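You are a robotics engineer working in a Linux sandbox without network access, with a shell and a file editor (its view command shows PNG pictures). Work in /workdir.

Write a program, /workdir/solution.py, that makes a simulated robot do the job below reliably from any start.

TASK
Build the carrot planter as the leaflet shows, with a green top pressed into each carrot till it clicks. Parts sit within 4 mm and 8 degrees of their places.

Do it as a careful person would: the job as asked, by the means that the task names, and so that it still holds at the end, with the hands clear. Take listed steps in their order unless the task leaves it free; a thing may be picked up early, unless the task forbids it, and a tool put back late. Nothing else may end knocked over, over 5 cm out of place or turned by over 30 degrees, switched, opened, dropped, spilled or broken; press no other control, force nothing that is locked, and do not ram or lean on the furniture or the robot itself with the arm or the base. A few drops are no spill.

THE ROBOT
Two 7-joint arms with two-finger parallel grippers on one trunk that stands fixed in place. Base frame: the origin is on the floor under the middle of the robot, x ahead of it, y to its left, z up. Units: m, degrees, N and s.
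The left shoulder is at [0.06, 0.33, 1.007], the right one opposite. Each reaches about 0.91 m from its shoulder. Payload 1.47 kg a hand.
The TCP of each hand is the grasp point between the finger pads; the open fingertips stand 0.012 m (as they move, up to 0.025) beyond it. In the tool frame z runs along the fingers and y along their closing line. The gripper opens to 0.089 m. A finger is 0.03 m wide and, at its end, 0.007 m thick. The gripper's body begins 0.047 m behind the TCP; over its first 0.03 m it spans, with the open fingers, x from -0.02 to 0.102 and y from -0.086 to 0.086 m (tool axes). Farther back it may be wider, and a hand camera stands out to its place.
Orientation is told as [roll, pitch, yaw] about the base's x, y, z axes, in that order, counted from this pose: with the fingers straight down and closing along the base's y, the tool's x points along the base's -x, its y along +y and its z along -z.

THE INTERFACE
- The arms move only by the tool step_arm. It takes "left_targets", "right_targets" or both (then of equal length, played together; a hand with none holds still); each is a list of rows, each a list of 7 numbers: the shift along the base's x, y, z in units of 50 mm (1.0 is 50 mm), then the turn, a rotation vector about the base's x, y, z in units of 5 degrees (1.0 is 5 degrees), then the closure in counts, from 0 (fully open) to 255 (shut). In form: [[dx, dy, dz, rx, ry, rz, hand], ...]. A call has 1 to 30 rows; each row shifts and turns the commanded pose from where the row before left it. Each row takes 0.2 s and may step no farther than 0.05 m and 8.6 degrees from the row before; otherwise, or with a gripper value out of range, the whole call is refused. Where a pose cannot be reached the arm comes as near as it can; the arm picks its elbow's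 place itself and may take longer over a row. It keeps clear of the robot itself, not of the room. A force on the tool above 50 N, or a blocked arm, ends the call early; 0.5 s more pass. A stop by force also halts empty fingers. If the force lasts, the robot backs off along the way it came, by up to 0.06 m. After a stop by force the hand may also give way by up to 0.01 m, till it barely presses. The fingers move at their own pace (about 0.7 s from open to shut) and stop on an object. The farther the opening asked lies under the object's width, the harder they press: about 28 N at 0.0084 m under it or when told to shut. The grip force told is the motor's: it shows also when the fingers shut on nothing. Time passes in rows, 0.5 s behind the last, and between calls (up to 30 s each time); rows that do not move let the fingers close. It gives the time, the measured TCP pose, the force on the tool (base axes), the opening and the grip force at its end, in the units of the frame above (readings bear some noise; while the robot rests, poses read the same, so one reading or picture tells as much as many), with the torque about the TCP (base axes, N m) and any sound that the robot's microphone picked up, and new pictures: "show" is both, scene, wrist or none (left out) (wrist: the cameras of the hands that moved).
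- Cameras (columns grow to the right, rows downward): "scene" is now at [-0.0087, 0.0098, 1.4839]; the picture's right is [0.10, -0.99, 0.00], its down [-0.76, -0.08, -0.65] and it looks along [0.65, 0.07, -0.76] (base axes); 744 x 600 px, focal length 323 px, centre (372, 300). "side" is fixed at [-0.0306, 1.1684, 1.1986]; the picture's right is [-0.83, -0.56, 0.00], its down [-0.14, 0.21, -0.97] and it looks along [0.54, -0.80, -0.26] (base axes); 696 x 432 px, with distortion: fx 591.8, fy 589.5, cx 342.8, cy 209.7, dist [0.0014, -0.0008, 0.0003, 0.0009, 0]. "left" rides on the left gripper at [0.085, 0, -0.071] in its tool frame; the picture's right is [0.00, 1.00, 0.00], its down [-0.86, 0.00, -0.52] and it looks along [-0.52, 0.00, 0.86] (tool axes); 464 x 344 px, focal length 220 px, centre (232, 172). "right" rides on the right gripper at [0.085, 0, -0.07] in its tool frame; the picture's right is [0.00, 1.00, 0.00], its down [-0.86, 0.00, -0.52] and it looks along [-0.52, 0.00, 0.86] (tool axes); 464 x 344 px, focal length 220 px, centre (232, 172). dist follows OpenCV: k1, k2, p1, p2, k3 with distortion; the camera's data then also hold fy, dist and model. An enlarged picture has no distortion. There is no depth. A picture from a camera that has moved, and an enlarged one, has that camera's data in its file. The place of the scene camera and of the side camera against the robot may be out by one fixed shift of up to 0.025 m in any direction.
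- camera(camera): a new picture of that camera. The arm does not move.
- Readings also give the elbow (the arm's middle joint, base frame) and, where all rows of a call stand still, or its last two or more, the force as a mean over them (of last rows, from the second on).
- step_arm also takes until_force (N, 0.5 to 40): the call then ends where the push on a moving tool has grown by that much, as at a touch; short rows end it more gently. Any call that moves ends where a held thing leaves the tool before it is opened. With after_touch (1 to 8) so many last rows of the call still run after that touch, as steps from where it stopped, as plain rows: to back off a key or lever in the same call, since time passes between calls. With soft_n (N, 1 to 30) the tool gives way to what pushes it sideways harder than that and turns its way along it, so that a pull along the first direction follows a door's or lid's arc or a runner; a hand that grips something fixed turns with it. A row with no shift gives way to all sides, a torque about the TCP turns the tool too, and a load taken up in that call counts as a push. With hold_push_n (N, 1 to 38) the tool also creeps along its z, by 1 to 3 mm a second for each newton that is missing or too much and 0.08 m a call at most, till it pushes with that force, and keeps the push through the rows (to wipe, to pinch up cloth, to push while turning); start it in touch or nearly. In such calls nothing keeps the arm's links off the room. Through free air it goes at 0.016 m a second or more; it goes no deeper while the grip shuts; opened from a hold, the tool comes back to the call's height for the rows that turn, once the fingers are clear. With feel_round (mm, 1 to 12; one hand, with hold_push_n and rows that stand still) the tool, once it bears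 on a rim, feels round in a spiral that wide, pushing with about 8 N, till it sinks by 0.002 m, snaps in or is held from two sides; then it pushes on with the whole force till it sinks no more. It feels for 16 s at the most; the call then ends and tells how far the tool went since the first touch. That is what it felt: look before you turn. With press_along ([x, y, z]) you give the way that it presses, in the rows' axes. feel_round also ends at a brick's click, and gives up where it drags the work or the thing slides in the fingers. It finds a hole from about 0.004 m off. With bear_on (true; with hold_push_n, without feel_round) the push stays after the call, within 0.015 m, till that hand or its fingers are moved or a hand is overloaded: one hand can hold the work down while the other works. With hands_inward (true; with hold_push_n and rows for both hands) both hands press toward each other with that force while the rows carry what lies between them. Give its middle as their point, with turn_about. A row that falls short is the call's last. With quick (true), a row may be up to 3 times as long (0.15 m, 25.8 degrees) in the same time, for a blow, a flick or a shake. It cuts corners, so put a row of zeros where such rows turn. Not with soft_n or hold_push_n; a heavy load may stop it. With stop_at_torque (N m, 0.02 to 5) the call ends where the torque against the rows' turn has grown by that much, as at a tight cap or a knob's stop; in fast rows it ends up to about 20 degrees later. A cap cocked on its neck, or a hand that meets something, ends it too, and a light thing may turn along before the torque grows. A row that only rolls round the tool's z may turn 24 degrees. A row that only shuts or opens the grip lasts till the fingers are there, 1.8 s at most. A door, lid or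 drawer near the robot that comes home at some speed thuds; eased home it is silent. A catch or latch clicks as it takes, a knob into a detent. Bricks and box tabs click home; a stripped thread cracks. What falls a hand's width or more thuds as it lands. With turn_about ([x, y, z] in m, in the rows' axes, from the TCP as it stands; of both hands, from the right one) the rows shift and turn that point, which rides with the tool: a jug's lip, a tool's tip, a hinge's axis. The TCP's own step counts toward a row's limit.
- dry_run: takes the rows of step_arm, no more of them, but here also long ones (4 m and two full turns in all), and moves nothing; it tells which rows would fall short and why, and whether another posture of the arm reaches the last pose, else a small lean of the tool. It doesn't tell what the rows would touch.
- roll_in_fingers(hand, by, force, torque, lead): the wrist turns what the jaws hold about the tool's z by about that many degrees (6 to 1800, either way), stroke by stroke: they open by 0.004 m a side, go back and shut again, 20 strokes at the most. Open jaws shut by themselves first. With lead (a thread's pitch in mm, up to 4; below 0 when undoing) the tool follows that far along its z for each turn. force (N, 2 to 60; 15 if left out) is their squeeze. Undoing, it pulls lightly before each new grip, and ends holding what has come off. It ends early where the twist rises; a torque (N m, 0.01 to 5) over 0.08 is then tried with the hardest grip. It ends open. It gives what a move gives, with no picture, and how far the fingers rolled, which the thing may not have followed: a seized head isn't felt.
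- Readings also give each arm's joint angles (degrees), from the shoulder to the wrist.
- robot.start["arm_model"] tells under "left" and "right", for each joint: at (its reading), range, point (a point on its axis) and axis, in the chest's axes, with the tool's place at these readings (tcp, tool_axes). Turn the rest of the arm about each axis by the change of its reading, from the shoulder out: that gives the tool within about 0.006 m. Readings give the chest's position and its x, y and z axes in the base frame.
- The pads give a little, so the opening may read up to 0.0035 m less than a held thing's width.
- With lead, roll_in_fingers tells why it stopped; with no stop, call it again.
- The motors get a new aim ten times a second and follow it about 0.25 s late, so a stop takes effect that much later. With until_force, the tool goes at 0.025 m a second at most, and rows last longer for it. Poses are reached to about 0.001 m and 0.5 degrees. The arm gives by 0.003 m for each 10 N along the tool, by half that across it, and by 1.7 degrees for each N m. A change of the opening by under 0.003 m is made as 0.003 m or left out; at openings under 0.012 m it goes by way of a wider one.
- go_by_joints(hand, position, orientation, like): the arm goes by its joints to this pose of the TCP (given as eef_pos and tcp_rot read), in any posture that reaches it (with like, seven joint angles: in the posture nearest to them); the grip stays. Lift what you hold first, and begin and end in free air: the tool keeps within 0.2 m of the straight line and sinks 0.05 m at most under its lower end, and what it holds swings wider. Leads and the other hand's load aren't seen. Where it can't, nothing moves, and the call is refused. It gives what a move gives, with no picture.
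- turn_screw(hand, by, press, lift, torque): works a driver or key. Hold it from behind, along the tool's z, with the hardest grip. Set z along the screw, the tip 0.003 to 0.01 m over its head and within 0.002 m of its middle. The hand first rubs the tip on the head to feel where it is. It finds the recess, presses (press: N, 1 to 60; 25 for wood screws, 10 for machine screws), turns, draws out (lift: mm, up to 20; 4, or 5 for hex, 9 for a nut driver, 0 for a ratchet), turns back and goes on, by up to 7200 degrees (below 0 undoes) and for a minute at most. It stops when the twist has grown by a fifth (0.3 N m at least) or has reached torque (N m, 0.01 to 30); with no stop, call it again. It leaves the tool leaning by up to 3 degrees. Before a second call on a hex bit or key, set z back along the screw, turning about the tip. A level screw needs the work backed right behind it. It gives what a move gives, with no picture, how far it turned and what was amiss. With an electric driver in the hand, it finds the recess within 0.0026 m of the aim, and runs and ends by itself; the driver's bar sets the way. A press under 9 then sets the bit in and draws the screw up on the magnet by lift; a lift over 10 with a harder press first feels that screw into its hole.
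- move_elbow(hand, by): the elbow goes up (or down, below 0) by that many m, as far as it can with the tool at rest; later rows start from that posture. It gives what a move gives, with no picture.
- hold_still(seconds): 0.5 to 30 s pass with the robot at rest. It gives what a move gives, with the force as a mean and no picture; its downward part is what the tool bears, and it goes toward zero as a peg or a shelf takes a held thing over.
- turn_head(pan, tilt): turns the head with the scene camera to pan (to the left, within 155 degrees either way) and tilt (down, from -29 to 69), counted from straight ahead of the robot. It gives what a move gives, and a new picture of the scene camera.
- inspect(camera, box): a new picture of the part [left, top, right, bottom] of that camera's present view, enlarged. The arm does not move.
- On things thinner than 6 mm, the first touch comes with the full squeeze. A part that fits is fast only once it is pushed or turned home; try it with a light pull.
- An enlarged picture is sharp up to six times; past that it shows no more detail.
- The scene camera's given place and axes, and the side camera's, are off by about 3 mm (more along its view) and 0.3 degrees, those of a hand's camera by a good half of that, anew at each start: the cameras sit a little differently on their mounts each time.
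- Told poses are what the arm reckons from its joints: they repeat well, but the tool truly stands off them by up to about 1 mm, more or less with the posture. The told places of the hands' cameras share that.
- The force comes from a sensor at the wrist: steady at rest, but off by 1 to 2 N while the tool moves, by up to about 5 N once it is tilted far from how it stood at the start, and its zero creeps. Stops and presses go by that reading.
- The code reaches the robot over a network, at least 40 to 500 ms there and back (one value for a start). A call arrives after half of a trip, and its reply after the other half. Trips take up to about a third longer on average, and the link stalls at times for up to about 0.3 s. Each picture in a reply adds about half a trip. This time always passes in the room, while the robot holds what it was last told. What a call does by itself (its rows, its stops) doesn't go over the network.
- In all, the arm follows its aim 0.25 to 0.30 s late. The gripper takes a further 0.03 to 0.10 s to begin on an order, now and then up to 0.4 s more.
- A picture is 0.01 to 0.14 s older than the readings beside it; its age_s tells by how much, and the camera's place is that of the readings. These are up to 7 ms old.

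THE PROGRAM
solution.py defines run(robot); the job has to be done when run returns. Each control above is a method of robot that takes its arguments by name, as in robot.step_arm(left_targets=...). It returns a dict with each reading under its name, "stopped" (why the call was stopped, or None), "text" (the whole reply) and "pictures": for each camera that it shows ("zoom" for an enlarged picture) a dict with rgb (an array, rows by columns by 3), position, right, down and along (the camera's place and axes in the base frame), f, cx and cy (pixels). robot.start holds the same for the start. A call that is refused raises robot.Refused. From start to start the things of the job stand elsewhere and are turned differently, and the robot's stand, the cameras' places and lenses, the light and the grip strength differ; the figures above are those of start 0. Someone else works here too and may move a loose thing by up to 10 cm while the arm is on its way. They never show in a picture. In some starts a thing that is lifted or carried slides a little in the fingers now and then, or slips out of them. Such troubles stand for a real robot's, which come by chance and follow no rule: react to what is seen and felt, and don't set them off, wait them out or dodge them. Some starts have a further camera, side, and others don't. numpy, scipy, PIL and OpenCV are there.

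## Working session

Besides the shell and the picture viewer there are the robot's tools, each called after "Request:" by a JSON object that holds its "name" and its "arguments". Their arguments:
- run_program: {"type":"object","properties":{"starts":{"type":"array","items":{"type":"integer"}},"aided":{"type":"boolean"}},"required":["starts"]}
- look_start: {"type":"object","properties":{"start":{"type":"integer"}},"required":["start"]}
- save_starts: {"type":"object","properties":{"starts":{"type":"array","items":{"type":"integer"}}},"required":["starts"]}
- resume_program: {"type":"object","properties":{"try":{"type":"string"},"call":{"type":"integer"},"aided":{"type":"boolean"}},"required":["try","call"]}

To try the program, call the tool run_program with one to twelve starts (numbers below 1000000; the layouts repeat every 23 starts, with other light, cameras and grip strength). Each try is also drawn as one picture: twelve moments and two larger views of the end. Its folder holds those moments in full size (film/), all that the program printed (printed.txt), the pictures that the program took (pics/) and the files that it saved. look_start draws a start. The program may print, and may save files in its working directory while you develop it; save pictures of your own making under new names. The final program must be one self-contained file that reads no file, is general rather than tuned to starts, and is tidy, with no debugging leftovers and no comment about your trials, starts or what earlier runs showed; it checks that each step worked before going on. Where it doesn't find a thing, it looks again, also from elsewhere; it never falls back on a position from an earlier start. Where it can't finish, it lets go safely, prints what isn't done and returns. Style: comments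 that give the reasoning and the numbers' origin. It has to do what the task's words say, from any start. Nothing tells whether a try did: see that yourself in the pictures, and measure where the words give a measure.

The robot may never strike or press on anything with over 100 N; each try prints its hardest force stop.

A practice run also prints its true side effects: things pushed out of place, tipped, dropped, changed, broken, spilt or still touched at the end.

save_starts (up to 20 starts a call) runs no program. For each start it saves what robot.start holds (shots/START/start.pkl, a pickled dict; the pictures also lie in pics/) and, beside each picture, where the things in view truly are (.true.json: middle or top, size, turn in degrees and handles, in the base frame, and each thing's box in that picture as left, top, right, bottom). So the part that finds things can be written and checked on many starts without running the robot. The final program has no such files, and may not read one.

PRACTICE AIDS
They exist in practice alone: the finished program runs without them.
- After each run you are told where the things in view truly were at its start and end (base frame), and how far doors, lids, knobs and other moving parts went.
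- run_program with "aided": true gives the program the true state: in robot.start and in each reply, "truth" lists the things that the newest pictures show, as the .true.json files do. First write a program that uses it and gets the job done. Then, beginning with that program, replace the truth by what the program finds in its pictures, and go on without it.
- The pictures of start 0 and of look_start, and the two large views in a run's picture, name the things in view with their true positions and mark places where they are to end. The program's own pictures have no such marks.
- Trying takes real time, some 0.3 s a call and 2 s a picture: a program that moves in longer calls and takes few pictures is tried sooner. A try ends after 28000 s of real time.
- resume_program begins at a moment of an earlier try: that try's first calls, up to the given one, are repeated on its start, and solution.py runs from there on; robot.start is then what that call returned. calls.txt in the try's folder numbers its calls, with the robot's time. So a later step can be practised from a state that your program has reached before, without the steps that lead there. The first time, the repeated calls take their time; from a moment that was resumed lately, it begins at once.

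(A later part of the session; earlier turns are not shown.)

Request:
{"name": "run_program", "arguments": {"starts": [112,113,114,115,116,117,118,119,120,121,122,123]}}

```text
start 112: the program ran to its end; ended at 1066 s after 729 calls; force stops 0; side effects: none; picture: runs/046_start112/film.png
truly, at the start (base frame, m): long side panel middle [0.469, -0.064, 0.775], turned -94.0 degrees; short end panel middle [0.449, 0.188, 0.775], turned -94.0 degrees; long side panel middle [0.423, -0.06, 0.775], turned -94.0 degrees; short end panel middle [0.454, 0.268, 0.775], turned -94.0 degrees; soil board middle [0.359, -0.056, 0.764], turned -94.0 degrees; wooden carrot middle [0.495, 0.145, 0.76], turned -154.0 degrees; wooden carrot middle [0.707, 0.253, 0.752], turned -13.0 degrees; wooden carrot middle [0.42, 0.373, 0.755], turned 129.0 degrees; wooden carrot middle [0.614, 0.377, 0.752], turned 64.0 degrees; wooden carrot middle [0.434, 0.32, 0.76], turned 85.0 degrees; garden sign middle [0.585, -0.363, 0.811], turned -94.0 degrees; carrot top middle [0.538, -0.363, 0.754], turned 128.0 degrees; carrot top middle [0.393, -0.39, 0.754], turned -9.0 degrees; carrot top middle [0.654, -0.393, 0.746], turned -173.0 degrees; carrot top middle [0.616, -0.441, 0.752], turned 85.0 degrees; carrot top middle [0.427, -0.397, 0.78], turned -94.0 degrees
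truly, at the end (base frame, m): long side panel middle [0.588, -0.052, 0.791], turned -94.0 degrees; short end panel middle [0.57, 0.072, 0.791], turned -4.0 degrees; long side panel middle [0.536, -0.049, 0.791], turned 86.0 degrees; short end panel middle [0.553, -0.172, 0.791], turned 176.0 degrees; soil board middle [0.563, -0.049, 0.822], turned -94.0 degrees; wooden carrot middle [0.559, -0.092, 0.806], turned 76.0 degrees; wooden carrot middle [0.565, -0.008, 0.806], turned -84.0 degrees; wooden carrot middle [0.568, 0.034, 0.806], turned -44.0 degrees; wooden carrot middle [0.562, -0.05, 0.806], turned 177.0 degrees; wooden carrot middle [0.556, -0.134, 0.806], turned 132.0 degrees; garden sign middle [0.551, -0.216, 0.827], turned -94.0 degrees; carrot top middle [0.556, -0.134, 0.876], turned 86.0 degrees; carrot top middle [0.559, -0.092, 0.876], turned 86.0 degrees; carrot top middle [0.562, -0.05, 0.876], turned 86.0 degrees; carrot top middle [0.568, 0.034, 0.876], turned 86.0 degrees; carrot top middle [0.565, -0.008, 0.876], turned -94.0 degrees
The planter is built.

start 113: the program ran to its end; ended at 1126 s after 777 calls; force stops 0; side effects: none; picture: runs/046_start113/film.png
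truly, at the start (base frame, m): long side panel middle [0.536, -0.036, 0.775], turned -88.0 degrees; short end panel middle [0.488, 0.212, 0.775], turned -88.0 degrees; long side panel middle [0.49, -0.038, 0.775], turned -88.0 degrees; short end panel middle [0.485, 0.292, 0.775], turned -88.0 degrees; soil board middle [0.426, -0.04, 0.764], turned -88.0 degrees; wooden carrot middle [0.514, 0.132, 0.76], turned -97.0 degrees; wooden carrot middle [0.472, 0.345, 0.76], turned -104.0 degrees; wooden carrot middle [0.528, 0.46, 0.752], turned -42.0 degrees; wooden carrot middle [0.388, 0.175, 0.76], turned 155.0 degrees; wooden carrot middle [0.423, 0.274, 0.76], turned -173.0 degrees; garden sign middle [0.685, -0.32, 0.811], turned -88.0 degrees; carrot top middle [0.64, -0.314, 0.754], turned -54.0 degrees; carrot top middle [0.755, -0.27, 0.746], turned 16.0 degrees; carrot top middle [0.72, -0.34, 0.754], turned 167.0 degrees; carrot top middle [0.637, -0.386, 0.754], turned -4.0 degrees; carrot top middle [0.483, -0.293, 0.754], turned 156.0 degrees
truly, at the end (base frame, m): long side panel middle [0.602, -0.014, 0.791], turned -88.0 degrees; short end panel middle [0.632, -0.135, 0.791], turned -178.0 degrees; long side panel middle [0.653, -0.011, 0.791], turned 92.0 degrees; short end panel middle [0.623, 0.111, 0.791], turned 2.0 degrees; soil board middle [0.628, -0.012, 0.822], turned 92.0 degrees; wooden carrot middle [0.626, 0.029, 0.806], turned -16.0 degrees; wooden carrot middle [0.631, -0.096, 0.806], turned 87.0 degrees; wooden carrot middle [0.628, -0.012, 0.806], turned -58.0 degrees; wooden carrot middle [0.629, -0.055, 0.806], turned 12.0 degrees; wooden carrot middle [0.624, 0.071, 0.806], turned 43.0 degrees; garden sign middle [0.634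, -0.179, 0.827], turned -88.0 degrees; carrot top middle [0.624, 0.072, 0.876], turned 92.0 degrees; carrot top middle [0.628, -0.012, 0.876], turned 92.0 degrees; carrot top middle [0.631, -0.096, 0.876], turned 92.0 degrees; carrot top middle [0.626, 0.029, 0.876], turned 92.0 degrees; carrot top middle [0.629, -0.054, 0.876], turned 92.0 degrees
The planter is built.

start 114: the program ran to its end; ended at 1193 s after 735 calls; force stops 0; side effects: none; picture: runs/046_start114/film.png
truly, at the start (base frame, m): long side panel middle [0.628, -0.07, 0.775], turned -93.0 degrees; short end panel middle [0.604, 0.182, 0.775], turned -93.0 degrees; long side panel middle [0.582, -0.067, 0.775], turned -93.0 degrees; short end panel middle [0.608, 0.262, 0.775], turned -93.0 degrees; soil board middle [0.518, -0.063, 0.764], turned -93.0 degrees; wooden carrot middle [0.51, 0.186, 0.76], turned 41.0 degrees; wooden carrot middle [0.586, 0.126, 0.76], turned -83.0 degrees; wooden carrot middle [0.533, 0.292, 0.76], turned 91.0 degrees; wooden carrot middle [0.668, 0.142, 0.76], turned -121.0 degrees; wooden carrot middle [0.633, 0.318, 0.76], turned -91.0 degrees; garden sign middle [0.748, -0.367, 0.811], turned -93.0 degrees; carrot top middle [0.706, -0.445, 0.754], turned -97.0 degrees; carrot top middle [0.547, -0.369, 0.754], turned 144.0 degrees; carrot top middle [0.808, -0.396, 0.748], turned 103.0 degrees; carrot top middle [0.816, -0.338, 0.749], turned -88.0 degrees; carrot top middle [0.7, -0.381, 0.754], turned -179.0 degrees
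truly, at the end (base frame, m): long side panel middle [0.746, -0.056, 0.791], turned -93.0 degrees; short end panel middle [0.728, 0.068, 0.791], turned -3.0 degrees; long side panel middle [0.695, -0.054, 0.791], turned 87.0 degrees; short end panel middle [0.714, -0.178, 0.791], turned 177.0 degrees; soil board middle [0.721, -0.054, 0.822], turned -93.0 degrees; wooden carrot middle [0.726, 0.029, 0.806], turned 32.0 degrees; wooden carrot middle [0.721, -0.055, 0.806], turned 160.0 degrees; wooden carrot middle [0.719, -0.096, 0.806], turned 90.0 degrees; wooden carrot middle [0.723, -0.013, 0.806], turned 83.0 degrees; wooden carrot middle [0.716, -0.139, 0.806], turned 120.0 degrees; garden sign middle [0.711, -0.221, 0.827], turned -93.0 degrees; carrot top middle [0.723, -0.013, 0.876], turned 87.0 degrees; carrot top middle [0.726, 0.029, 0.876], turned 87.0 degrees; carrot top middle [0.716, -0.139, 0.876], turned 86.0 degrees; carrot top middle [0.719, -0.096, 0.876], turned 86.0 degrees; carrot top middle [0.721, -0.055, 0.876], turned 87.0 degrees
The planter is built.

start 115: the program ran to its end; ended at 1279 s after 831 calls; force stops 0; side effects: none; picture: runs/046_start115/film.png
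truly, at the start (base frame, m): long side panel middle [0.595, 0.117, 0.775], turned -90.0 degrees; short end panel middle [0.557, 0.367, 0.775], turned -90.0 degrees; long side panel middle [0.549, 0.117, 0.775], turned -90.0 degrees; short end panel middle [0.557, 0.447, 0.775], turned -90.0 degrees; soil board middle [0.485, 0.117, 0.764], turned -90.0 degrees; wooden carrot middle [0.702, 0.522, 0.76], turned -88.0 degrees; wooden carrot middle [0.844, 0.441, 0.752], turned -107.0 degrees; wooden carrot middle [0.476, 0.391, 0.76], turned 122.0 degrees; wooden carrot middle [0.476, 0.339, 0.76], turned 127.0 degrees; wooden carrot middle [0.587, 0.283, 0.76], turned 45.0 degrees; garden sign middle [0.731, -0.173, 0.811], turned -90.0 degrees; carrot top middle [0.767, -0.125, 0.753], turned 151.0 degrees; carrot top middle [0.687, -0.188, 0.754], turned -114.0 degrees; carrot top middle [0.758, -0.24, 0.754], turned -156.0 degrees; carrot top middle [0.537, -0.126, 0.754], turned -34.0 degrees; carrot top middle [0.535, -0.257, 0.754], turned -139.0 degrees
truly, at the end (base frame, m): long side panel middle [0.713, 0.137, 0.791], turned -90.0 degrees; short end panel middle [0.686, 0.26, 0.791], turned -1.0 degrees; long side panel middle [0.661, 0.137, 0.791], turned -90.0 degrees; short end panel middle [0.687, 0.014, 0.791], turned 0.0 degrees; soil board middle [0.687, 0.136, 0.822], turned 90.0 degrees; wooden carrot middle [0.687, 0.221, 0.806], turned 4.0 degrees; wooden carrot middle [0.687, 0.178, 0.806], turned -123.0 degrees; wooden carrot middle [0.687, 0.053, 0.806], turned 101.0 degrees; wooden carrot middle [0.686, 0.094, 0.806], turned 10.0 degrees; wooden carrot middle [0.687, 0.137, 0.806], turned 34.0 degrees; garden sign middle [0.687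, -0.03, 0.827], turned -90.0 degrees; carrot top middle [0.687, 0.221, 0.876], turned 90.0 degrees; carrot top middle [0.687, 0.137, 0.876], turned 90.0 degrees; carrot top middle [0.687, 0.178, 0.876], turned 90.0 degrees; carrot top middle [0.686, 0.094, 0.876], turned 90.0 degrees; carrot top middle [0.687, 0.053, 0.876], turned 90.0 degrees
Setback: the top is not where it was
The planter is built.

start 116: the program ran to its end; ended at 1537 s after 791 calls; force stops 0; side effects: none; picture: runs/046_start116/film.png
truly, at the start (base frame, m): long side panel middle [0.593, -0.004, 0.775], turned -89.0 degrees; short end panel middle [0.55, 0.245, 0.775], turned -89.0 degrees; long side panel middle [0.547, -0.005, 0.775], turned -89.0 degrees; short end panel middle [0.549, 0.325, 0.775], turned -89.0 degrees; soil board middle [0.483, -0.006, 0.764], turned -89.0 degrees; wooden carrot middle [0.866, 0.388, 0.752], turned -27.0 degrees; wooden carrot middle [0.496, 0.389, 0.76], turned 127.0 degrees; wooden carrot middle [0.585, 0.362, 0.76], turned -2.0 degrees; wooden carrot middle [0.497, 0.183, 0.76], turned -73.0 degrees; wooden carrot middle [0.8, 0.213, 0.752], turned -21.0 degrees; garden sign middle [0.736, -0.291, 0.811], turned -89.0 degrees; carrot top middle [0.684, -0.349, 0.754], turned 25.0 degrees; carrot top middle [0.782, -0.261, 0.75], turned -36.0 degrees; carrot top middle [0.79, -0.32, 0.75], turned -86.0 degrees; carrot top middle [0.702, -0.303, 0.754], turned -27.0 degrees; carrot top middle [0.54, -0.311, 0.754], turned -177.0 degrees
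truly, at the end (base frame, m): long side panel middle [0.711, 0.018, 0.791], turned -89.0 degrees; short end panel middle [0.683, 0.14, 0.791], turned 1.0 degrees; long side panel middle [0.659, 0.017, 0.791], turned -89.0 degrees; short end panel middle [0.688, -0.105, 0.791], turned -179.0 degrees; soil board middle [0.686, 0.018, 0.822], turned -89.0 degrees; wooden carrot middle [0.683, 0.101, 0.806], turned 139.0 degrees; wooden carrot middle [0.686, 0.018, 0.806], turned 118.0 degrees; wooden carrot middle [0.685, 0.06, 0.806], turned 76.0 degrees; wooden carrot middle [0.686, -0.024, 0.806], turned 171.0 degrees; wooden carrot middle [0.687, -0.066, 0.806], turned 3.0 degrees; garden sign middle [0.688, -0.149, 0.827], turned -89.0 degrees; carrot top middle [0.683, 0.102, 0.876], turned 91.0 degrees; carrot top middle [0.685, 0.06, 0.876], turned 91.0 degrees; carrot top middle [0.686, -0.024, 0.876], turned 91.0 degrees; carrot top middle [0.687, -0.066, 0.876], turned 91.0 degrees; carrot top middle [0.686, 0.018, 0.876], turned 91.0 degrees
The planter is built.

start 117: the program ran to its end; ended at 3017 s after 1512 calls; force stops 0; side effects: none; picture: runs/046_start117/film.png
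truly, at the start (base frame, m): long side panel middle [0.624, 0.126, 0.775], turned -87.0 degrees; short end panel middle [0.572, 0.374, 0.775], turned -87.0 degrees; long side panel middle [0.578, 0.124, 0.775], turned -87.0 degrees; short end panel middle [0.568, 0.454, 0.775], turned -87.0 degrees; soil board middle [0.514, 0.12, 0.764], turned -87.0 degrees; wooden carrot middle [0.464, 0.29, 0.76], turned 48.0 degrees; wooden carrot middle [0.469, 0.416, 0.76], turned -85.0 degrees; wooden carrot middle [0.483, 0.476, 0.76], turned -122.0 degrees; wooden carrot middle [0.61, 0.376, 0.76], turned 165.0 degrees; wooden carrot middle [0.603, 0.65, 0.752], turned 80.0 degrees; garden sign middle [0.776, -0.156, 0.811], turned -87.0 degrees; carrot top middle [0.828, -0.144, 0.75], turned -119.0 degrees; carrot top middle [0.589, -0.203, 0.754], turned -14.0 degrees; carrot top middle [0.857, -0.215, 0.746], turned 123.0 degrees; carrot top middle [0.725, -0.217, 0.754], turned 166.0 degrees; carrot top middle [0.581, -0.136, 0.754], turned -20.0 degrees
truly, at the end (base frame, m): long side panel middle [0.74, 0.152, 0.791], turned -87.0 degrees; short end panel middle [0.708, 0.274, 0.791], turned 3.0 degrees; long side panel middle [0.689, 0.15, 0.791], turned -87.0 degrees; short end panel middle [0.721, 0.028, 0.791], turned 3.0 degrees; soil board middle [0.715, 0.151, 0.822], turned 93.0 degrees; wooden carrot middle [0.714, 0.151, 0.806], turned 13.0 degrees; wooden carrot middle [0.713, 0.193, 0.806], turned 37.0 degrees; wooden carrot middle [0.717, 0.109, 0.806], turned 52.0 degrees; wooden carrot middle [0.71, 0.235, 0.806], turned 42.0 degrees; wooden carrot middle [0.719, 0.067, 0.806], turned -66.0 degrees; garden sign middle [0.72, -0.016, 0.851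], turned 91.0 degrees; carrot top middle [0.71, 0.235, 0.876], turned 93.0 degrees; carrot top middle [0.719, 0.067, 0.876], turned 93.0 degrees; carrot top middle [0.713, 0.193, 0.876], turned 93.0 degrees; carrot top middle [0.715, 0.151, 0.876], turned 93.0 degrees; carrot top middle [0.717, 0.109, 0.876], turned 93.0 degrees
Setback: the jaws haven't closed well on the top
Setback: the sign isn't seen in its place
Setback: the sign isn't seen in its place
Setback: the sign isn't seen in its place
Setback: the sign isn't seen in its place
Setback: the sign isn't seen in its place
Setback: the sign isn't seen in its place
Setback: the sign isn't seen in its place
Setback: the sign isn't seen in its place
Setback: the sign isn't seen in its place
Setback: the sign isn't seen in its place
Setback: the sign isn't seen in its place
Setback: the sign isn't seen in its place
Setback: the sign isn't seen in its place
Setback: the sign isn't seen in its place
Setback: the sign isn't seen in its place
Setback: the sign isn't seen in its place
Setback: the sign isn't seen in its place
Setback: the sign isn't seen in its place
Setback: the sign isn't seen in its place
Setback: the sign isn't seen in its place
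Setback: the sign isn't seen in its place
Setback: the sign isn't seen in its place
Setback: the sign isn't seen in its place
Setback: the sign isn't seen in its place
Not done: sign not put in

start 118: the program ran to its end; ended at 1300 s after 789 calls; force stops 0; side effects: none; picture: runs/046_start118/film.png
truly, at the start (base frame, m): long side panel middle [0.514, 0.038, 0.775], turned -96.0 degrees; short end panel middle [0.501, 0.291, 0.775], turned -96.0 degrees; long side panel middle [0.468, 0.043, 0.775], turned -96.0 degrees; short end panel middle [0.509, 0.37, 0.775], turned -96.0 degrees; soil board middle [0.404, 0.049, 0.764], turned -96.0 degrees; wooden carrot middle [0.537, 0.229, 0.76], turned 6.0 degrees; wooden carrot middle [0.438, 0.412, 0.76], turned -151.0 degrees; wooden carrot middle [0.47, 0.352, 0.76], turned -28.0 degrees; wooden carrot middle [0.57, 0.273, 0.798], turned -85.0 degrees; wooden carrot middle [0.684, 0.545, 0.752], turned -67.0 degrees; garden sign middle [0.621, -0.264, 0.811], turned -96.0 degrees; carrot top middle [0.427, -0.232, 0.754], turned 161.0 degrees; carrot top middle [0.562, -0.327, 0.754], turned 151.0 degrees; carrot top middle [0.652, -0.345, 0.752], turned -33.0 degrees; carrot top middle [0.577, -0.258, 0.754], turned -40.0 degrees; carrot top middle [0.675, -0.225, 0.749], turned 168.0 degrees
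truly, at the end (base frame, m): long side panel middle [0.633, 0.046, 0.791], turned -96.0 degrees; short end panel middle [0.62, 0.171, 0.791], turned -6.0 degrees; long side panel middle [0.582, 0.051, 0.791], turned -96.0 degrees; short end panel middle [0.595, -0.074, 0.791], turned -6.0 degrees; soil board middle [0.608, 0.048, 0.822], turned -96.0 degrees; wooden carrot middle [0.616, 0.132, 0.806], turned 20.0 degrees; wooden carrot middle [0.607, 0.048, 0.806], turned 27.0 degrees; wooden carrot middle [0.599, -0.036, 0.806], turned -17.0 degrees; wooden carrot middle [0.604, 0.007, 0.806], turned -92.0 degrees; wooden carrot middle [0.612, 0.09, 0.806], turned -119.0 degrees; garden sign middle [0.59, -0.118, 0.827], turned -96.0 degrees; carrot top middle [0.607, 0.048, 0.876], turned 84.0 degrees; carrot top middle [0.612, 0.09, 0.876], turned 84.0 degrees; carrot top middle [0.604, 0.007, 0.876], turned 84.0 degrees; carrot top middle [0.616, 0.132, 0.876], turned 84.0 degrees; carrot top middle [0.599, -0.036, 0.876], turned 84.0 degrees
The planter is built.

start 119: the program ran to its end; ended at 1965 s after 1042 calls; force stops 0; side effects: none; picture: runs/046_start119/film.png
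truly, at the start (base frame, m): long side panel middle [0.603, 0.065, 0.775], turned -95.0 degrees; short end panel middle [0.589, 0.317, 0.775], turned -95.0 degrees; long side panel middle [0.557, 0.069, 0.775], turned -95.0 degrees; short end panel middle [0.596, 0.397, 0.775], turned -95.0 degrees; soil board middle [0.494, 0.075, 0.764], turned -95.0 degrees; wooden carrot middle [0.743, 0.566, 0.752], turned -50.0 degrees; wooden carrot middle [0.502, 0.405, 0.76], turned -81.0 degrees; wooden carrot middle [0.657, 0.436, 0.76], turned -8.0 degrees; wooden carrot middle [0.472, 0.288, 0.76], turned 38.0 degrees; wooden carrot middle [0.796, 0.291, 0.76], turned 176.0 degrees; garden sign middle [0.712, -0.237, 0.811], turned -95.0 degrees; carrot top middle [0.671, -0.215, 0.754], turned 19.0 degrees; carrot top middle [0.653, -0.31, 0.754], turned 130.0 degrees; carrot top middle [0.694, -0.304, 0.754], turned 140.0 degrees; carrot top middle [0.755, -0.254, 0.75], turned -27.0 degrees; carrot top middle [0.503, -0.264, 0.754], turned -103.0 degrees
truly, at the end (base frame, m): long side panel middle [0.723, 0.073, 0.791], turned -95.0 degrees; short end panel middle [0.708, 0.199, 0.791], turned -5.0 degrees; long side panel middle [0.671, 0.079, 0.791], turned 85.0 degrees; short end panel middle [0.685, -0.046, 0.791], turned -5.0 degrees; soil board middle [0.698, 0.076, 0.822], turned -95.0 degrees; wooden carrot middle [0.697, 0.076, 0.806], turned -123.0 degrees; wooden carrot middle [0.693, 0.034, 0.806], turned 29.0 degrees; wooden carrot middle [0.701, 0.118, 0.806], turned -1.0 degrees; wooden carrot middle [0.689, -0.008, 0.806], turned 111.0 degrees; wooden carrot middle [0.705, 0.16, 0.806], turned 74.0 degrees; garden sign middle [0.681,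 -0.09, 0.827], turned -95.0 degrees; carrot top middle [0.701, 0.118, 0.876], turned 85.0 degrees; carrot top middle [0.697, 0.076, 0.876], turned 85.0 degrees; carrot top middle [0.693, 0.034, 0.876], turned -95.0 degrees; carrot top middle [0.705, 0.16, 0.876], turned 85.0 degrees; carrot top middle [0.689, -0.008, 0.876], turned 84.0 degrees
Setback: the top has left the fingers
Setback: the top has left the fingers
Setback: the top has left the fingers
Setback: the top has left the fingers
Setback: the top has left the fingers
The planter is built.

start 120: the program ran to its end; ended at 1296 s after 826 calls; force stops 0; side effects: none; picture: runs/046_start120/film.png
truly, at the start (base frame, m): long side panel middle [0.563, 0.07, 0.775], turned -95.0 degrees; short end panel middle [0.551, 0.322, 0.775], turned -95.0 degrees; long side panel middle [0.517, 0.074, 0.775], turned -95.0 degrees; short end panel middle [0.556, 0.415, 0.78], turned -95.0 degrees; soil board middle [0.454, 0.079, 0.764], turned -95.0 degrees; wooden carrot middle [0.519, 0.354, 0.766], turned -71.0 degrees; wooden carrot middle [0.643, 0.488, 0.757], turned 167.0 degrees; wooden carrot middle [0.614, 0.348, 0.76], turned -18.0 degrees; wooden carrot middle [0.829, 0.357, 0.752], turned 130.0 degrees; wooden carrot middle [0.458, 0.347, 0.76], turned -72.0 degrees; garden sign middle [0.674, -0.231, 0.811], turned -95.0 degrees; carrot top middle [0.62, -0.316, 0.754], turned 120.0 degrees; carrot top middle [0.717, -0.205, 0.752], turned -100.0 degrees; carrot top middle [0.629, -0.181, 0.754], turned -18.0 degrees; carrot top middle [0.628, -0.236, 0.754], turned -25.0 degrees; carrot top middle [0.718, -0.296, 0.751], turned 33.0 degrees
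truly, at the end (base frame, m): long side panel middle [0.683, 0.079, 0.791], turned -95.0 degrees; short end panel middle [0.646, -0.041, 0.791], turned -5.0 degrees; long side panel middle [0.631, 0.083, 0.791], turned -95.0 degrees; short end panel middle [0.668, 0.204, 0.791], turned 175.0 degrees; soil board middle [0.657, 0.081, 0.822], turned -95.0 degrees; wooden carrot middle [0.649, -0.002, 0.806], turned -113.0 degrees; wooden carrot middle [0.657, 0.081, 0.806], turned 59.0 degrees; wooden carrot middle [0.664, 0.165, 0.806], turned -48.0 degrees; wooden carrot middle [0.66, 0.123, 0.806], turned -13.0 degrees; wooden carrot middle [0.653, 0.039, 0.806], turned 28.0 degrees; garden sign middle [0.642, -0.085, 0.827], turned -95.0 degrees; carrot top middle [0.649, -0.002, 0.876], turned 85.0 degrees; carrot top middle [0.657, 0.081, 0.876], turned 85.0 degrees; carrot top middle [0.661, 0.123, 0.876], turned 85.0 degrees; carrot top middle [0.664, 0.165, 0.876], turned 85.0 degrees; carrot top middle [0.653, 0.039, 0.876], turned 85.0 degrees
The planter is built.

start 121: the program ran to its end; ended at 1325 s after 717 calls; force stops 0; side effects: none; picture: runs/046_start121/film.png
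truly, at the start (base frame, m): long side panel middle [0.509, -0.001, 0.775], turned -83.0 degrees; short end panel middle [0.441, 0.243, 0.775], turned -83.0 degrees; long side panel middle [0.464, -0.006, 0.775], turned -83.0 degrees; short end panel middle [0.432, 0.322, 0.775], turned -83.0 degrees; soil board middle [0.4, -0.014, 0.764], turned -83.0 degrees; wooden carrot middle [0.364, 0.359, 0.76], turned -64.0 degrees; wooden carrot middle [0.536, 0.523, 0.752], turned 53.0 degrees; wooden carrot middle [0.491, 0.245, 0.76], turned 34.0 degrees; wooden carrot middle [0.417, 0.168, 0.76], turned -149.0 degrees; wooden carrot middle [0.368, 0.161, 0.76], turned -127.0 degrees; garden sign middle [0.68, -0.272, 0.811], turned -83.0 degrees; carrot top middle [0.642, -0.288, 0.754], turned -9.0 degrees; carrot top middle [0.645, -0.235, 0.754], turned -65.0 degrees; carrot top middle [0.734, -0.218, 0.748], turned 59.0 degrees; carrot top middle [0.525, -0.276, 0.78], turned -83.0 degrees; carrot top middle [0.705, -0.345, 0.754], turned 45.0 degrees
truly, at the end (base frame, m): long side panel middle [0.624, 0.033, 0.791], turned -83.0 degrees; short end panel middle [0.614, -0.092, 0.791], turned -173.0 degrees; long side panel middle [0.572, 0.027, 0.791], turned -83.0 degrees; short end panel middle [0.583, 0.153, 0.791], turned 7.0 degrees; soil board middle [0.599, 0.03, 0.822], turned -83.0 degrees; wooden carrot middle [0.594, 0.072, 0.806], turned 94.0 degrees; wooden carrot middle [0.603, -0.011, 0.806], turned -77.0 degrees; wooden carrot middle [0.588, 0.113, 0.806], turned 42.0 degrees; wooden carrot middle [0.608, -0.053, 0.806], turned 121.0 degrees; wooden carrot middle [0.598, 0.03, 0.806], turned 80.0 degrees; garden sign middle [0.618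, -0.135, 0.827], turned -82.0 degrees; carrot top middle [0.588, 0.113, 0.876], turned 97.0 degrees; carrot top middle [0.594, 0.072, 0.876], turned 97.0 degrees; carrot top middle [0.598, 0.03, 0.876], turned 97.0 degrees; carrot top middle [0.604, -0.012, 0.876], turned 97.0 degrees; carrot top middle [0.608, -0.053, 0.876], turned 97.0 degrees
The planter is built.

start 122: the program ran to its end; ended at 1431 s after 895 calls; force stops 0; side effects: none; picture: runs/046_start122/film.png
truly, at the start (base frame, m): long side panel middle [0.536, 0.027, 0.775], turned -90.0 degrees; short end panel middle [0.497, 0.277, 0.775], turned -90.0 degrees; long side panel middle [0.49, 0.027, 0.775], turned -90.0 degrees; short end panel middle [0.497, 0.357, 0.775], turned -90.0 degrees; soil board middle [0.426, 0.027, 0.764], turned -90.0 degrees; wooden carrot middle [0.691, 0.461, 0.752], turned 67.0 degrees; wooden carrot middle [0.541, 0.331, 0.76], turned 18.0 degrees; wooden carrot middle [0.801, 0.311, 0.752], turned -51.0 degrees; wooden carrot middle [0.408, 0.26, 0.76], turned -12.0 degrees; wooden carrot middle [0.529, 0.452, 0.757], turned -10.0 degrees; garden sign middle [0.673, -0.263, 0.811], turned -90.0 degrees; carrot top middle [0.624, -0.215, 0.754], turned -154.0 degrees; carrot top middle [0.63, -0.261, 0.754], turned 51.0 degrees; carrot top middle [0.75, -0.266, 0.746], turned 105.0 degrees; carrot top middle [0.709, -0.324, 0.754], turned -4.0 degrees; carrot top middle [0.481, -0.265, 0.754], turned 180.0 degrees
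truly, at the end (base frame, m): long side panel middle [0.654, 0.046, 0.791], turned -90.0 degrees; short end panel middle [0.629, -0.076, 0.791], turned 0.0 degrees; long side panel middle [0.602, 0.046, 0.791], turned -90.0 degrees; short end panel middle [0.628, 0.17, 0.791], turned 0.0 degrees; soil board middle [0.629, 0.046, 0.822], turned 90.0 degrees; wooden carrot middle [0.628, 0.004, 0.806], turned -150.0 degrees; wooden carrot middle [0.628, 0.088, 0.806], turned 15.0 degrees; wooden carrot middle [0.628, 0.131, 0.806], turned -116.0 degrees; wooden carrot middle [0.628, -0.037, 0.806], turned 11.0 degrees; wooden carrot middle [0.628, 0.046, 0.806], turned -43.0 degrees; garden sign middle [0.631, -0.12, 0.828], turned -90.0 degrees; carrot top middle [0.628, 0.046, 0.876], turned 90.0 degrees; carrot top middle [0.628, 0.088, 0.876], turned 90.0 degrees; carrot top middle [0.628, 0.004, 0.876], turned 90.0 degrees; carrot top middle [0.628, 0.131, 0.876], turned -90.0 degrees; carrot top middle [0.628, -0.037, 0.876], turned 90.0 degrees
Setback: the carrot has left the fingers
Setback: the carrot has left the fingers
Setback: the top has left the fingers
The planter is built.

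start 123: the program ran to its end; ended at 1223 s after 714 calls; force stops 0; side effects: none; picture: runs/046_start123/film.png
truly, at the start (base frame, m): long side panel middle [0.493, -0.079, 0.775], turned -96.0 degrees; short end panel middle [0.48, 0.173, 0.775], turned -96.0 degrees; long side panel middle [0.447, -0.075, 0.775], turned -96.0 degrees; short end panel middle [0.487, 0.253, 0.775], turned -96.0 degrees; soil board middle [0.384, -0.069, 0.764], turned -96.0 degrees; wooden carrot middle [0.392, 0.136, 0.76], turned -156.0 degrees; wooden carrot middle [0.528, 0.195, 0.76], turned 156.0 degrees; wooden carrot middle [0.73, 0.277, 0.754], turned 132.0 degrees; wooden carrot middle [0.726, 0.22, 0.754], turned -49.0 degrees; wooden carrot middle [0.445, 0.222, 0.76], turned -23.0 degrees; garden sign middle [0.601, -0.381, 0.811], turned -96.0 degrees; carrot top middle [0.407, -0.348, 0.754], turned -49.0 degrees; carrot top middle [0.652, -0.466, 0.746], turned -13.0 degrees; carrot top middle [0.634, -0.422, 0.752], turned 78.0 degrees; carrot top middle [0.565, -0.343, 0.754], turned -71.0 degrees; carrot top middle [0.551, -0.462, 0.754], turned 120.0 degrees
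truly, at the end (base frame, m): long side panel middle [0.612, -0.071, 0.791], turned -96.0 degrees; short end panel middle [0.599, 0.055, 0.791], turned 174.0 degrees; long side panel middle [0.56, -0.066, 0.791], turned -96.0 degrees; short end panel middle [0.575, -0.191, 0.791], turned 174.0 degrees; soil board middle [0.587, -0.068, 0.822], turned 84.0 degrees; wooden carrot middle [0.591, -0.026, 0.806], turned 160.0 degrees; wooden carrot middle [0.579, -0.152, 0.806], turned -99.0 degrees; wooden carrot middle [0.587, -0.068, 0.806], turned 132.0 degrees; wooden carrot middle [0.583, -0.11, 0.806], turned -6.0 degrees; wooden carrot middle [0.595, 0.016, 0.806], turned 84.0 degrees; garden sign middle [0.57, -0.234, 0.827], turned -96.0 degrees; carrot top middle [0.595, 0.016, 0.876], turned 84.0 degrees; carrot top middle [0.579, -0.151, 0.876], turned 85.0 degrees; carrot top middle [0.587, -0.068, 0.876], turned 84.0 degrees; carrot top middle [0.583, -0.11, 0.876], turned 84.0 degrees; carrot top middle [0.591, -0.026, 0.876], turned 85.0 degrees
The planter is built.
```

```bash
cd /workdir; ls runs/046_start117 runs/046_start117/pics | head -20; ls runs/046_start117/pics | wc -l; cat dev/calls.py dev/pics.py; sed -n '700,705p' runs/046_start117/calls.txt | cut -c1-600
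```

```text
runs/046_start117:
calls.txt
film
film.png
pics
printed.txt
solution.py

runs/046_start117/pics:
000_left.json
000_left.png
000_right.json
000_right.png
000_scene.json
000_scene.png
000_side.json
000_side.png
001_scene.json
001_scene.png
002_left.json
1034
from du import *
L,D=pickle.load(open(rundir(sys.argv[1])+'/log.pkl','rb'))[:2]
B=D[-1]['base']
a,b=int(sys.argv[2]),int(sys.argv[3])
prev=None
for i,(c,kw,r,dt) in enumerate(L,1):
    if 'left_eef_pos' not in r:
        if a<=i<=b and len(sys.argv)>4: print(i,c,kw,f'{dt:.1f}')
        continue
    if a<=i<=b:
        h=kw.get('hand') or ('left' if 'left_targets' in kw else 'right')
        def tool(r): return B@pose(1000*np.array(r[h+'_eef_pos']),Rotation.from_euler('xyz',r[h+'_tcp_rot'],degrees=True).as_matrix()@FINGERS_DOWN)
        T=tool(r);P=tool(prev or r)
        o=f"{i} {c[:4]} {h[0]} t{r['t']:.1f} at {T[:3,3].round(1)}"
        if c=='step_arm':
            rows=np.array(kw[h+'_targets']);s=rows.sum(0)
            o+=f" n{len(rows)} ask {(B[:3,:3]@s[:3]*50).round(1)} {(B[:3,:3]@s[3:6]*5).round(1)} got {(T[:3,3]-P[:3,3]).round(1)} {Rotation.from_matrix(T[:3,:3]@P[:3,:3].T).as_rotvec(degrees=True).round(1)} "+' '.join(f'{k[:5]}={v}' for k,v in kw.items() if 'targets' not in k and k!='press_along')
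        elif c=='go_by_joints': o+=f" q {np.array(r[h+'_joint angles']).round()} dq {np.abs(np.array(r[h+'_joint angles'])-kw['like']).max():.1f}"
        o+=f" F{(B[:3,:3]@r[h+'_ft_force']).round(1)} o{1000*r[h+'_opening']:.1f}"+(' STOP' if r['stopped'] else '')
        print(' '.join(o.split()))
    prev=r
import sys,glob,cv2,numpy as np
run,a,b=sys.argv[1],int(sys.argv[2]),int(sys.argv[3]); w=int(sys.argv[4]) if len(sys.argv)>4 else 330; cols=int(sys.argv[5]) if len(sys.argv)>5 else 3
fs=sorted([f for f in glob.glob(f'/workdir/runs/{run}/pics/*.png') if a<=int(f.split('/')[-1].split('_')[0])<=b],key=lambda f:int(f.split('/')[-1].split('_')[0]))
ims=[cv2.putText(cv2.resize(cv2.imread(f),(w,w*3//4),interpolation=cv2.INTER_AREA),f.split('/')[-1][:-4],(4,16),0,0.5,(0,0,255),2) for f in fs]
print(len(ims))
ims+=[0*ims[0]]*(-len(ims)%cols)
cv2.imwrite('/tmp/m.png',np.vstack([np.hstack(ims[i:i+cols]) for i in range(0,len(ims),cols)]))
700 1334.4 s step_arm
701 1335.7 s step_arm
702 1337.1 s step_arm
703 1338.4 s step_arm
704 1339.8 s step_arm
705 1341.8 s step_arm
```

View /workdir/runs/046_start117/film.png

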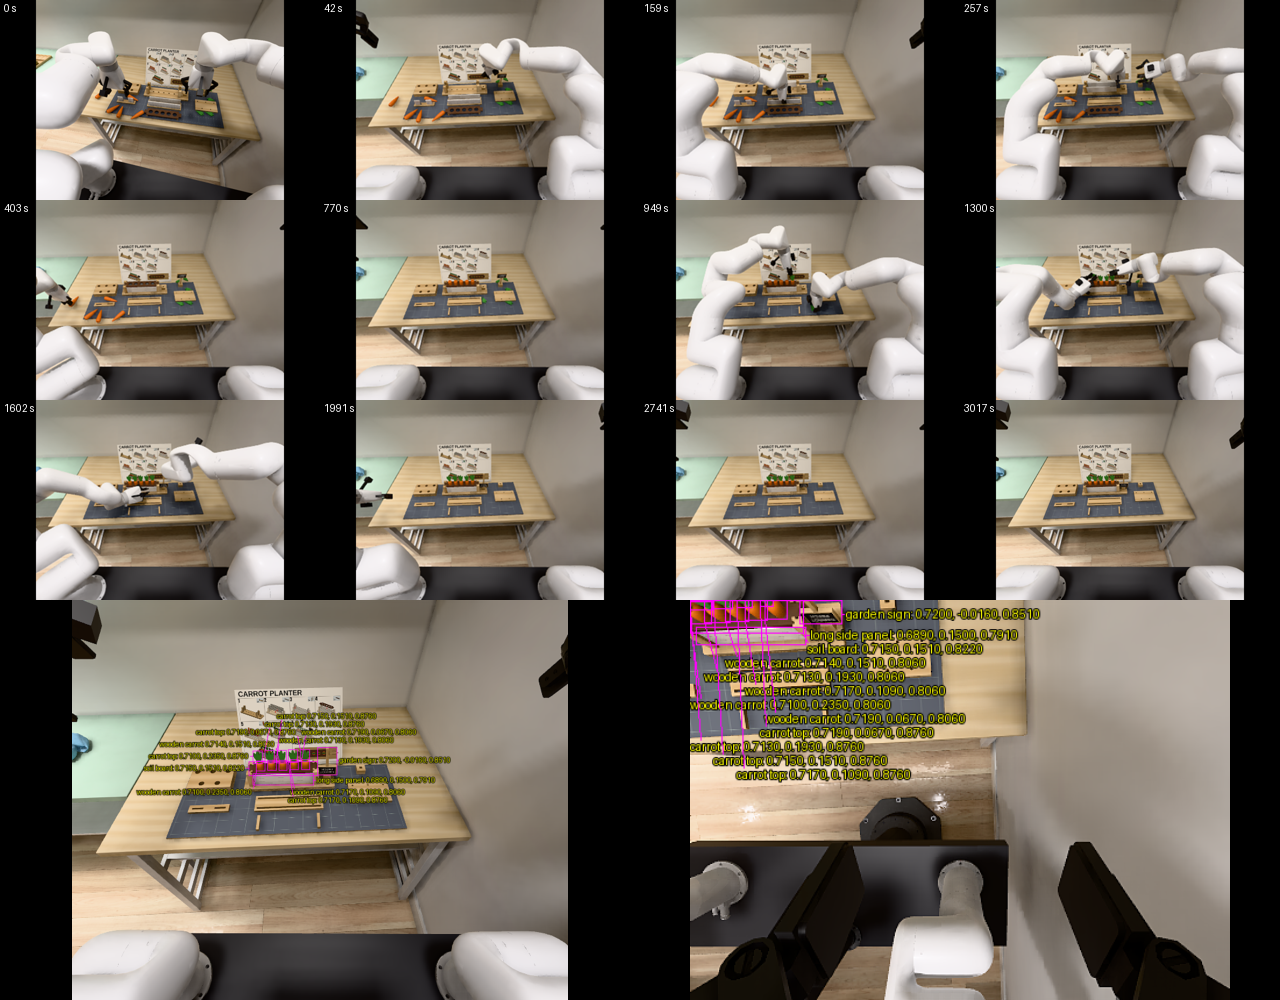

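```bash
cd /workdir; cat runs/046_start117/pics/500_*.json | head -30; awk '$2>1545 && $2<1790' runs/046_start117/calls.txt | awk '{printf "%s:%s:%s ", $1,$2,substr($4,1,4)}'; echo; ls runs/046_start117/pics/*.png | wc -l;  ls runs/046_start117/pics/*.png | tail -3
```

```text
815:1546.5:step 816:1547.8:step 817:1551.5:step 818:1553.4:step 819:1556.4:step 820:1559.2:go_b 821:1561.3:go_b 822:1563.1:go_b 823:1565.3:go_b 824:1567.9:go_b 825:1569.8:go_b 826:1571.9:go_b 827:1573.6:go_b 828:1575.2:go_b 829:1575.6:insp 830:1576.3:insp 831:1576.9:insp 832:1579.8:step 833:1580.2:insp 834:1580.9:insp 835:1581.6:insp 836:1583.0:step 837:1584.1:step 838:1587.5:step 839:1590.4:step 840:1593.1:step 841:1594.4:step 842:1597.9:step 843:1598.3:insp 844:1599.0:insp 845:1599.6:insp 846:1602.2:go_b 847:1604.8:go_b 848:1606.8:go_b 849:1608.5:step 850:1610.4:go_b 851:1612.2:go_b 852:1614.0:go_b 853:1616.1:go_b 854:1616.5:came 855:1618.5:go_b 856:1620.2:go_b 857:1620.6:came 858:1622.9:go_b 859:1624.8:go_b 860:1625.3:came 861:1628.3:go_b 862:1630.5:go_b 863:1630.9:came 864:1633.0:go_b 865:1635.0:go_b 866:1637.2:go_b 867:1638.5:step 868:1641.0:go_b 869:1642.8:go_b 870:1643.2:came 871:1645.8:go_b 872:1648.1:go_b 873:1648.6:came 874:1651.3:go_b 875:1653.3:go_b 876:1653.7:came 877:1656.5:go_b 878:1656.9:came 879:1659.6:go_b 880:1660.0:insp 881:1660.7:insp 882:1661.4:insp 883:1676.0:insp 884:1677.7:step 885:1680.2:go_b 886:1682.5:go_b 887:1682.9:came 888:1685.3:go_b 889:1687.4:go_b 890:1687.8:came 891:1690.1:go_b 892:1692.0:go_b 893:1692.5:came 894:1695.5:go_b 895:1695.9:came 896:1697.8:go_b 897:1699.8:go_b 898:1701.0:step 899:1703.1:go_b 900:1705.0:go_b 901:1705.5:came 902:1708.0:go_b 903:1708.4:came 904:1711.5:go_b 905:1712.0:came 906:1714.6:go_b 907:1715.0:came 908:1718.2:go_b 909:1718.6:insp 910:1719.3:insp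 911:1720.0:insp 912:1734.2:insp 913:1736.0:step 914:1738.7:go_b 915:1739.0:came 916:1741.7:go_b 917:1742.1:came 918:1744.4:go_b 919:1744.9:came 920:1747.7:go_b 921:1748.1:came 922:1750.8:go_b 923:1752.8:step 924:1755.3:go_b 925:1755.8:came 926:1758.0:go_b 927:1759.8:go_b 928:1760.3:came 929:1762.6:go_b 930:1764.1:go_b 931:1766.6:go_b 932:1767.0:came 933:1770.8:go_b 934:1771.3:came 935:1773.9:go_b 936:1774.4:insp 937:1775.0:insp 938:1775.7:insp 
517
runs/046_start117/pics/995_right.png
runs/046_start117/pics/997_right.png
runs/046_start117/pics/999_zoom.pngcat: 'runs/046_start117/pics/500_*.json': No such file or directory
```

```bash
cd /workdir; python dev/pics.py 046_start117 808 845 300 4
```

```text
9
```

View /tmp/m.png

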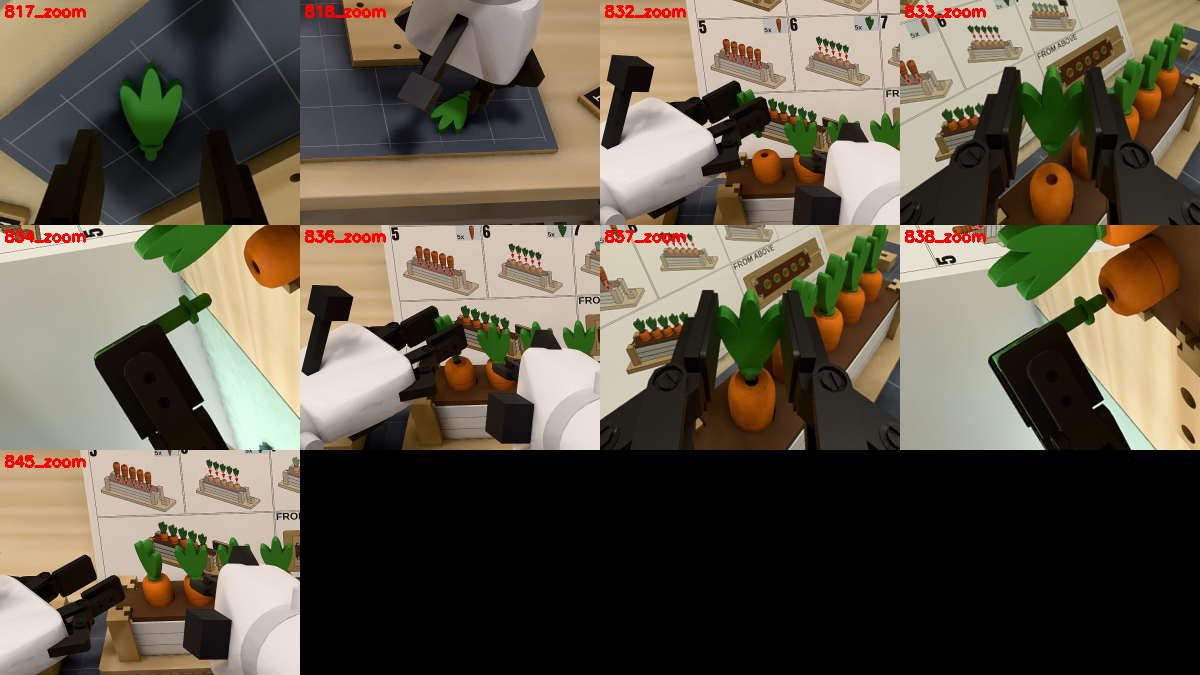

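```bash
cd /workdir; python dev/pics.py 046_start117 870 925 300 4
```

```text
15
```

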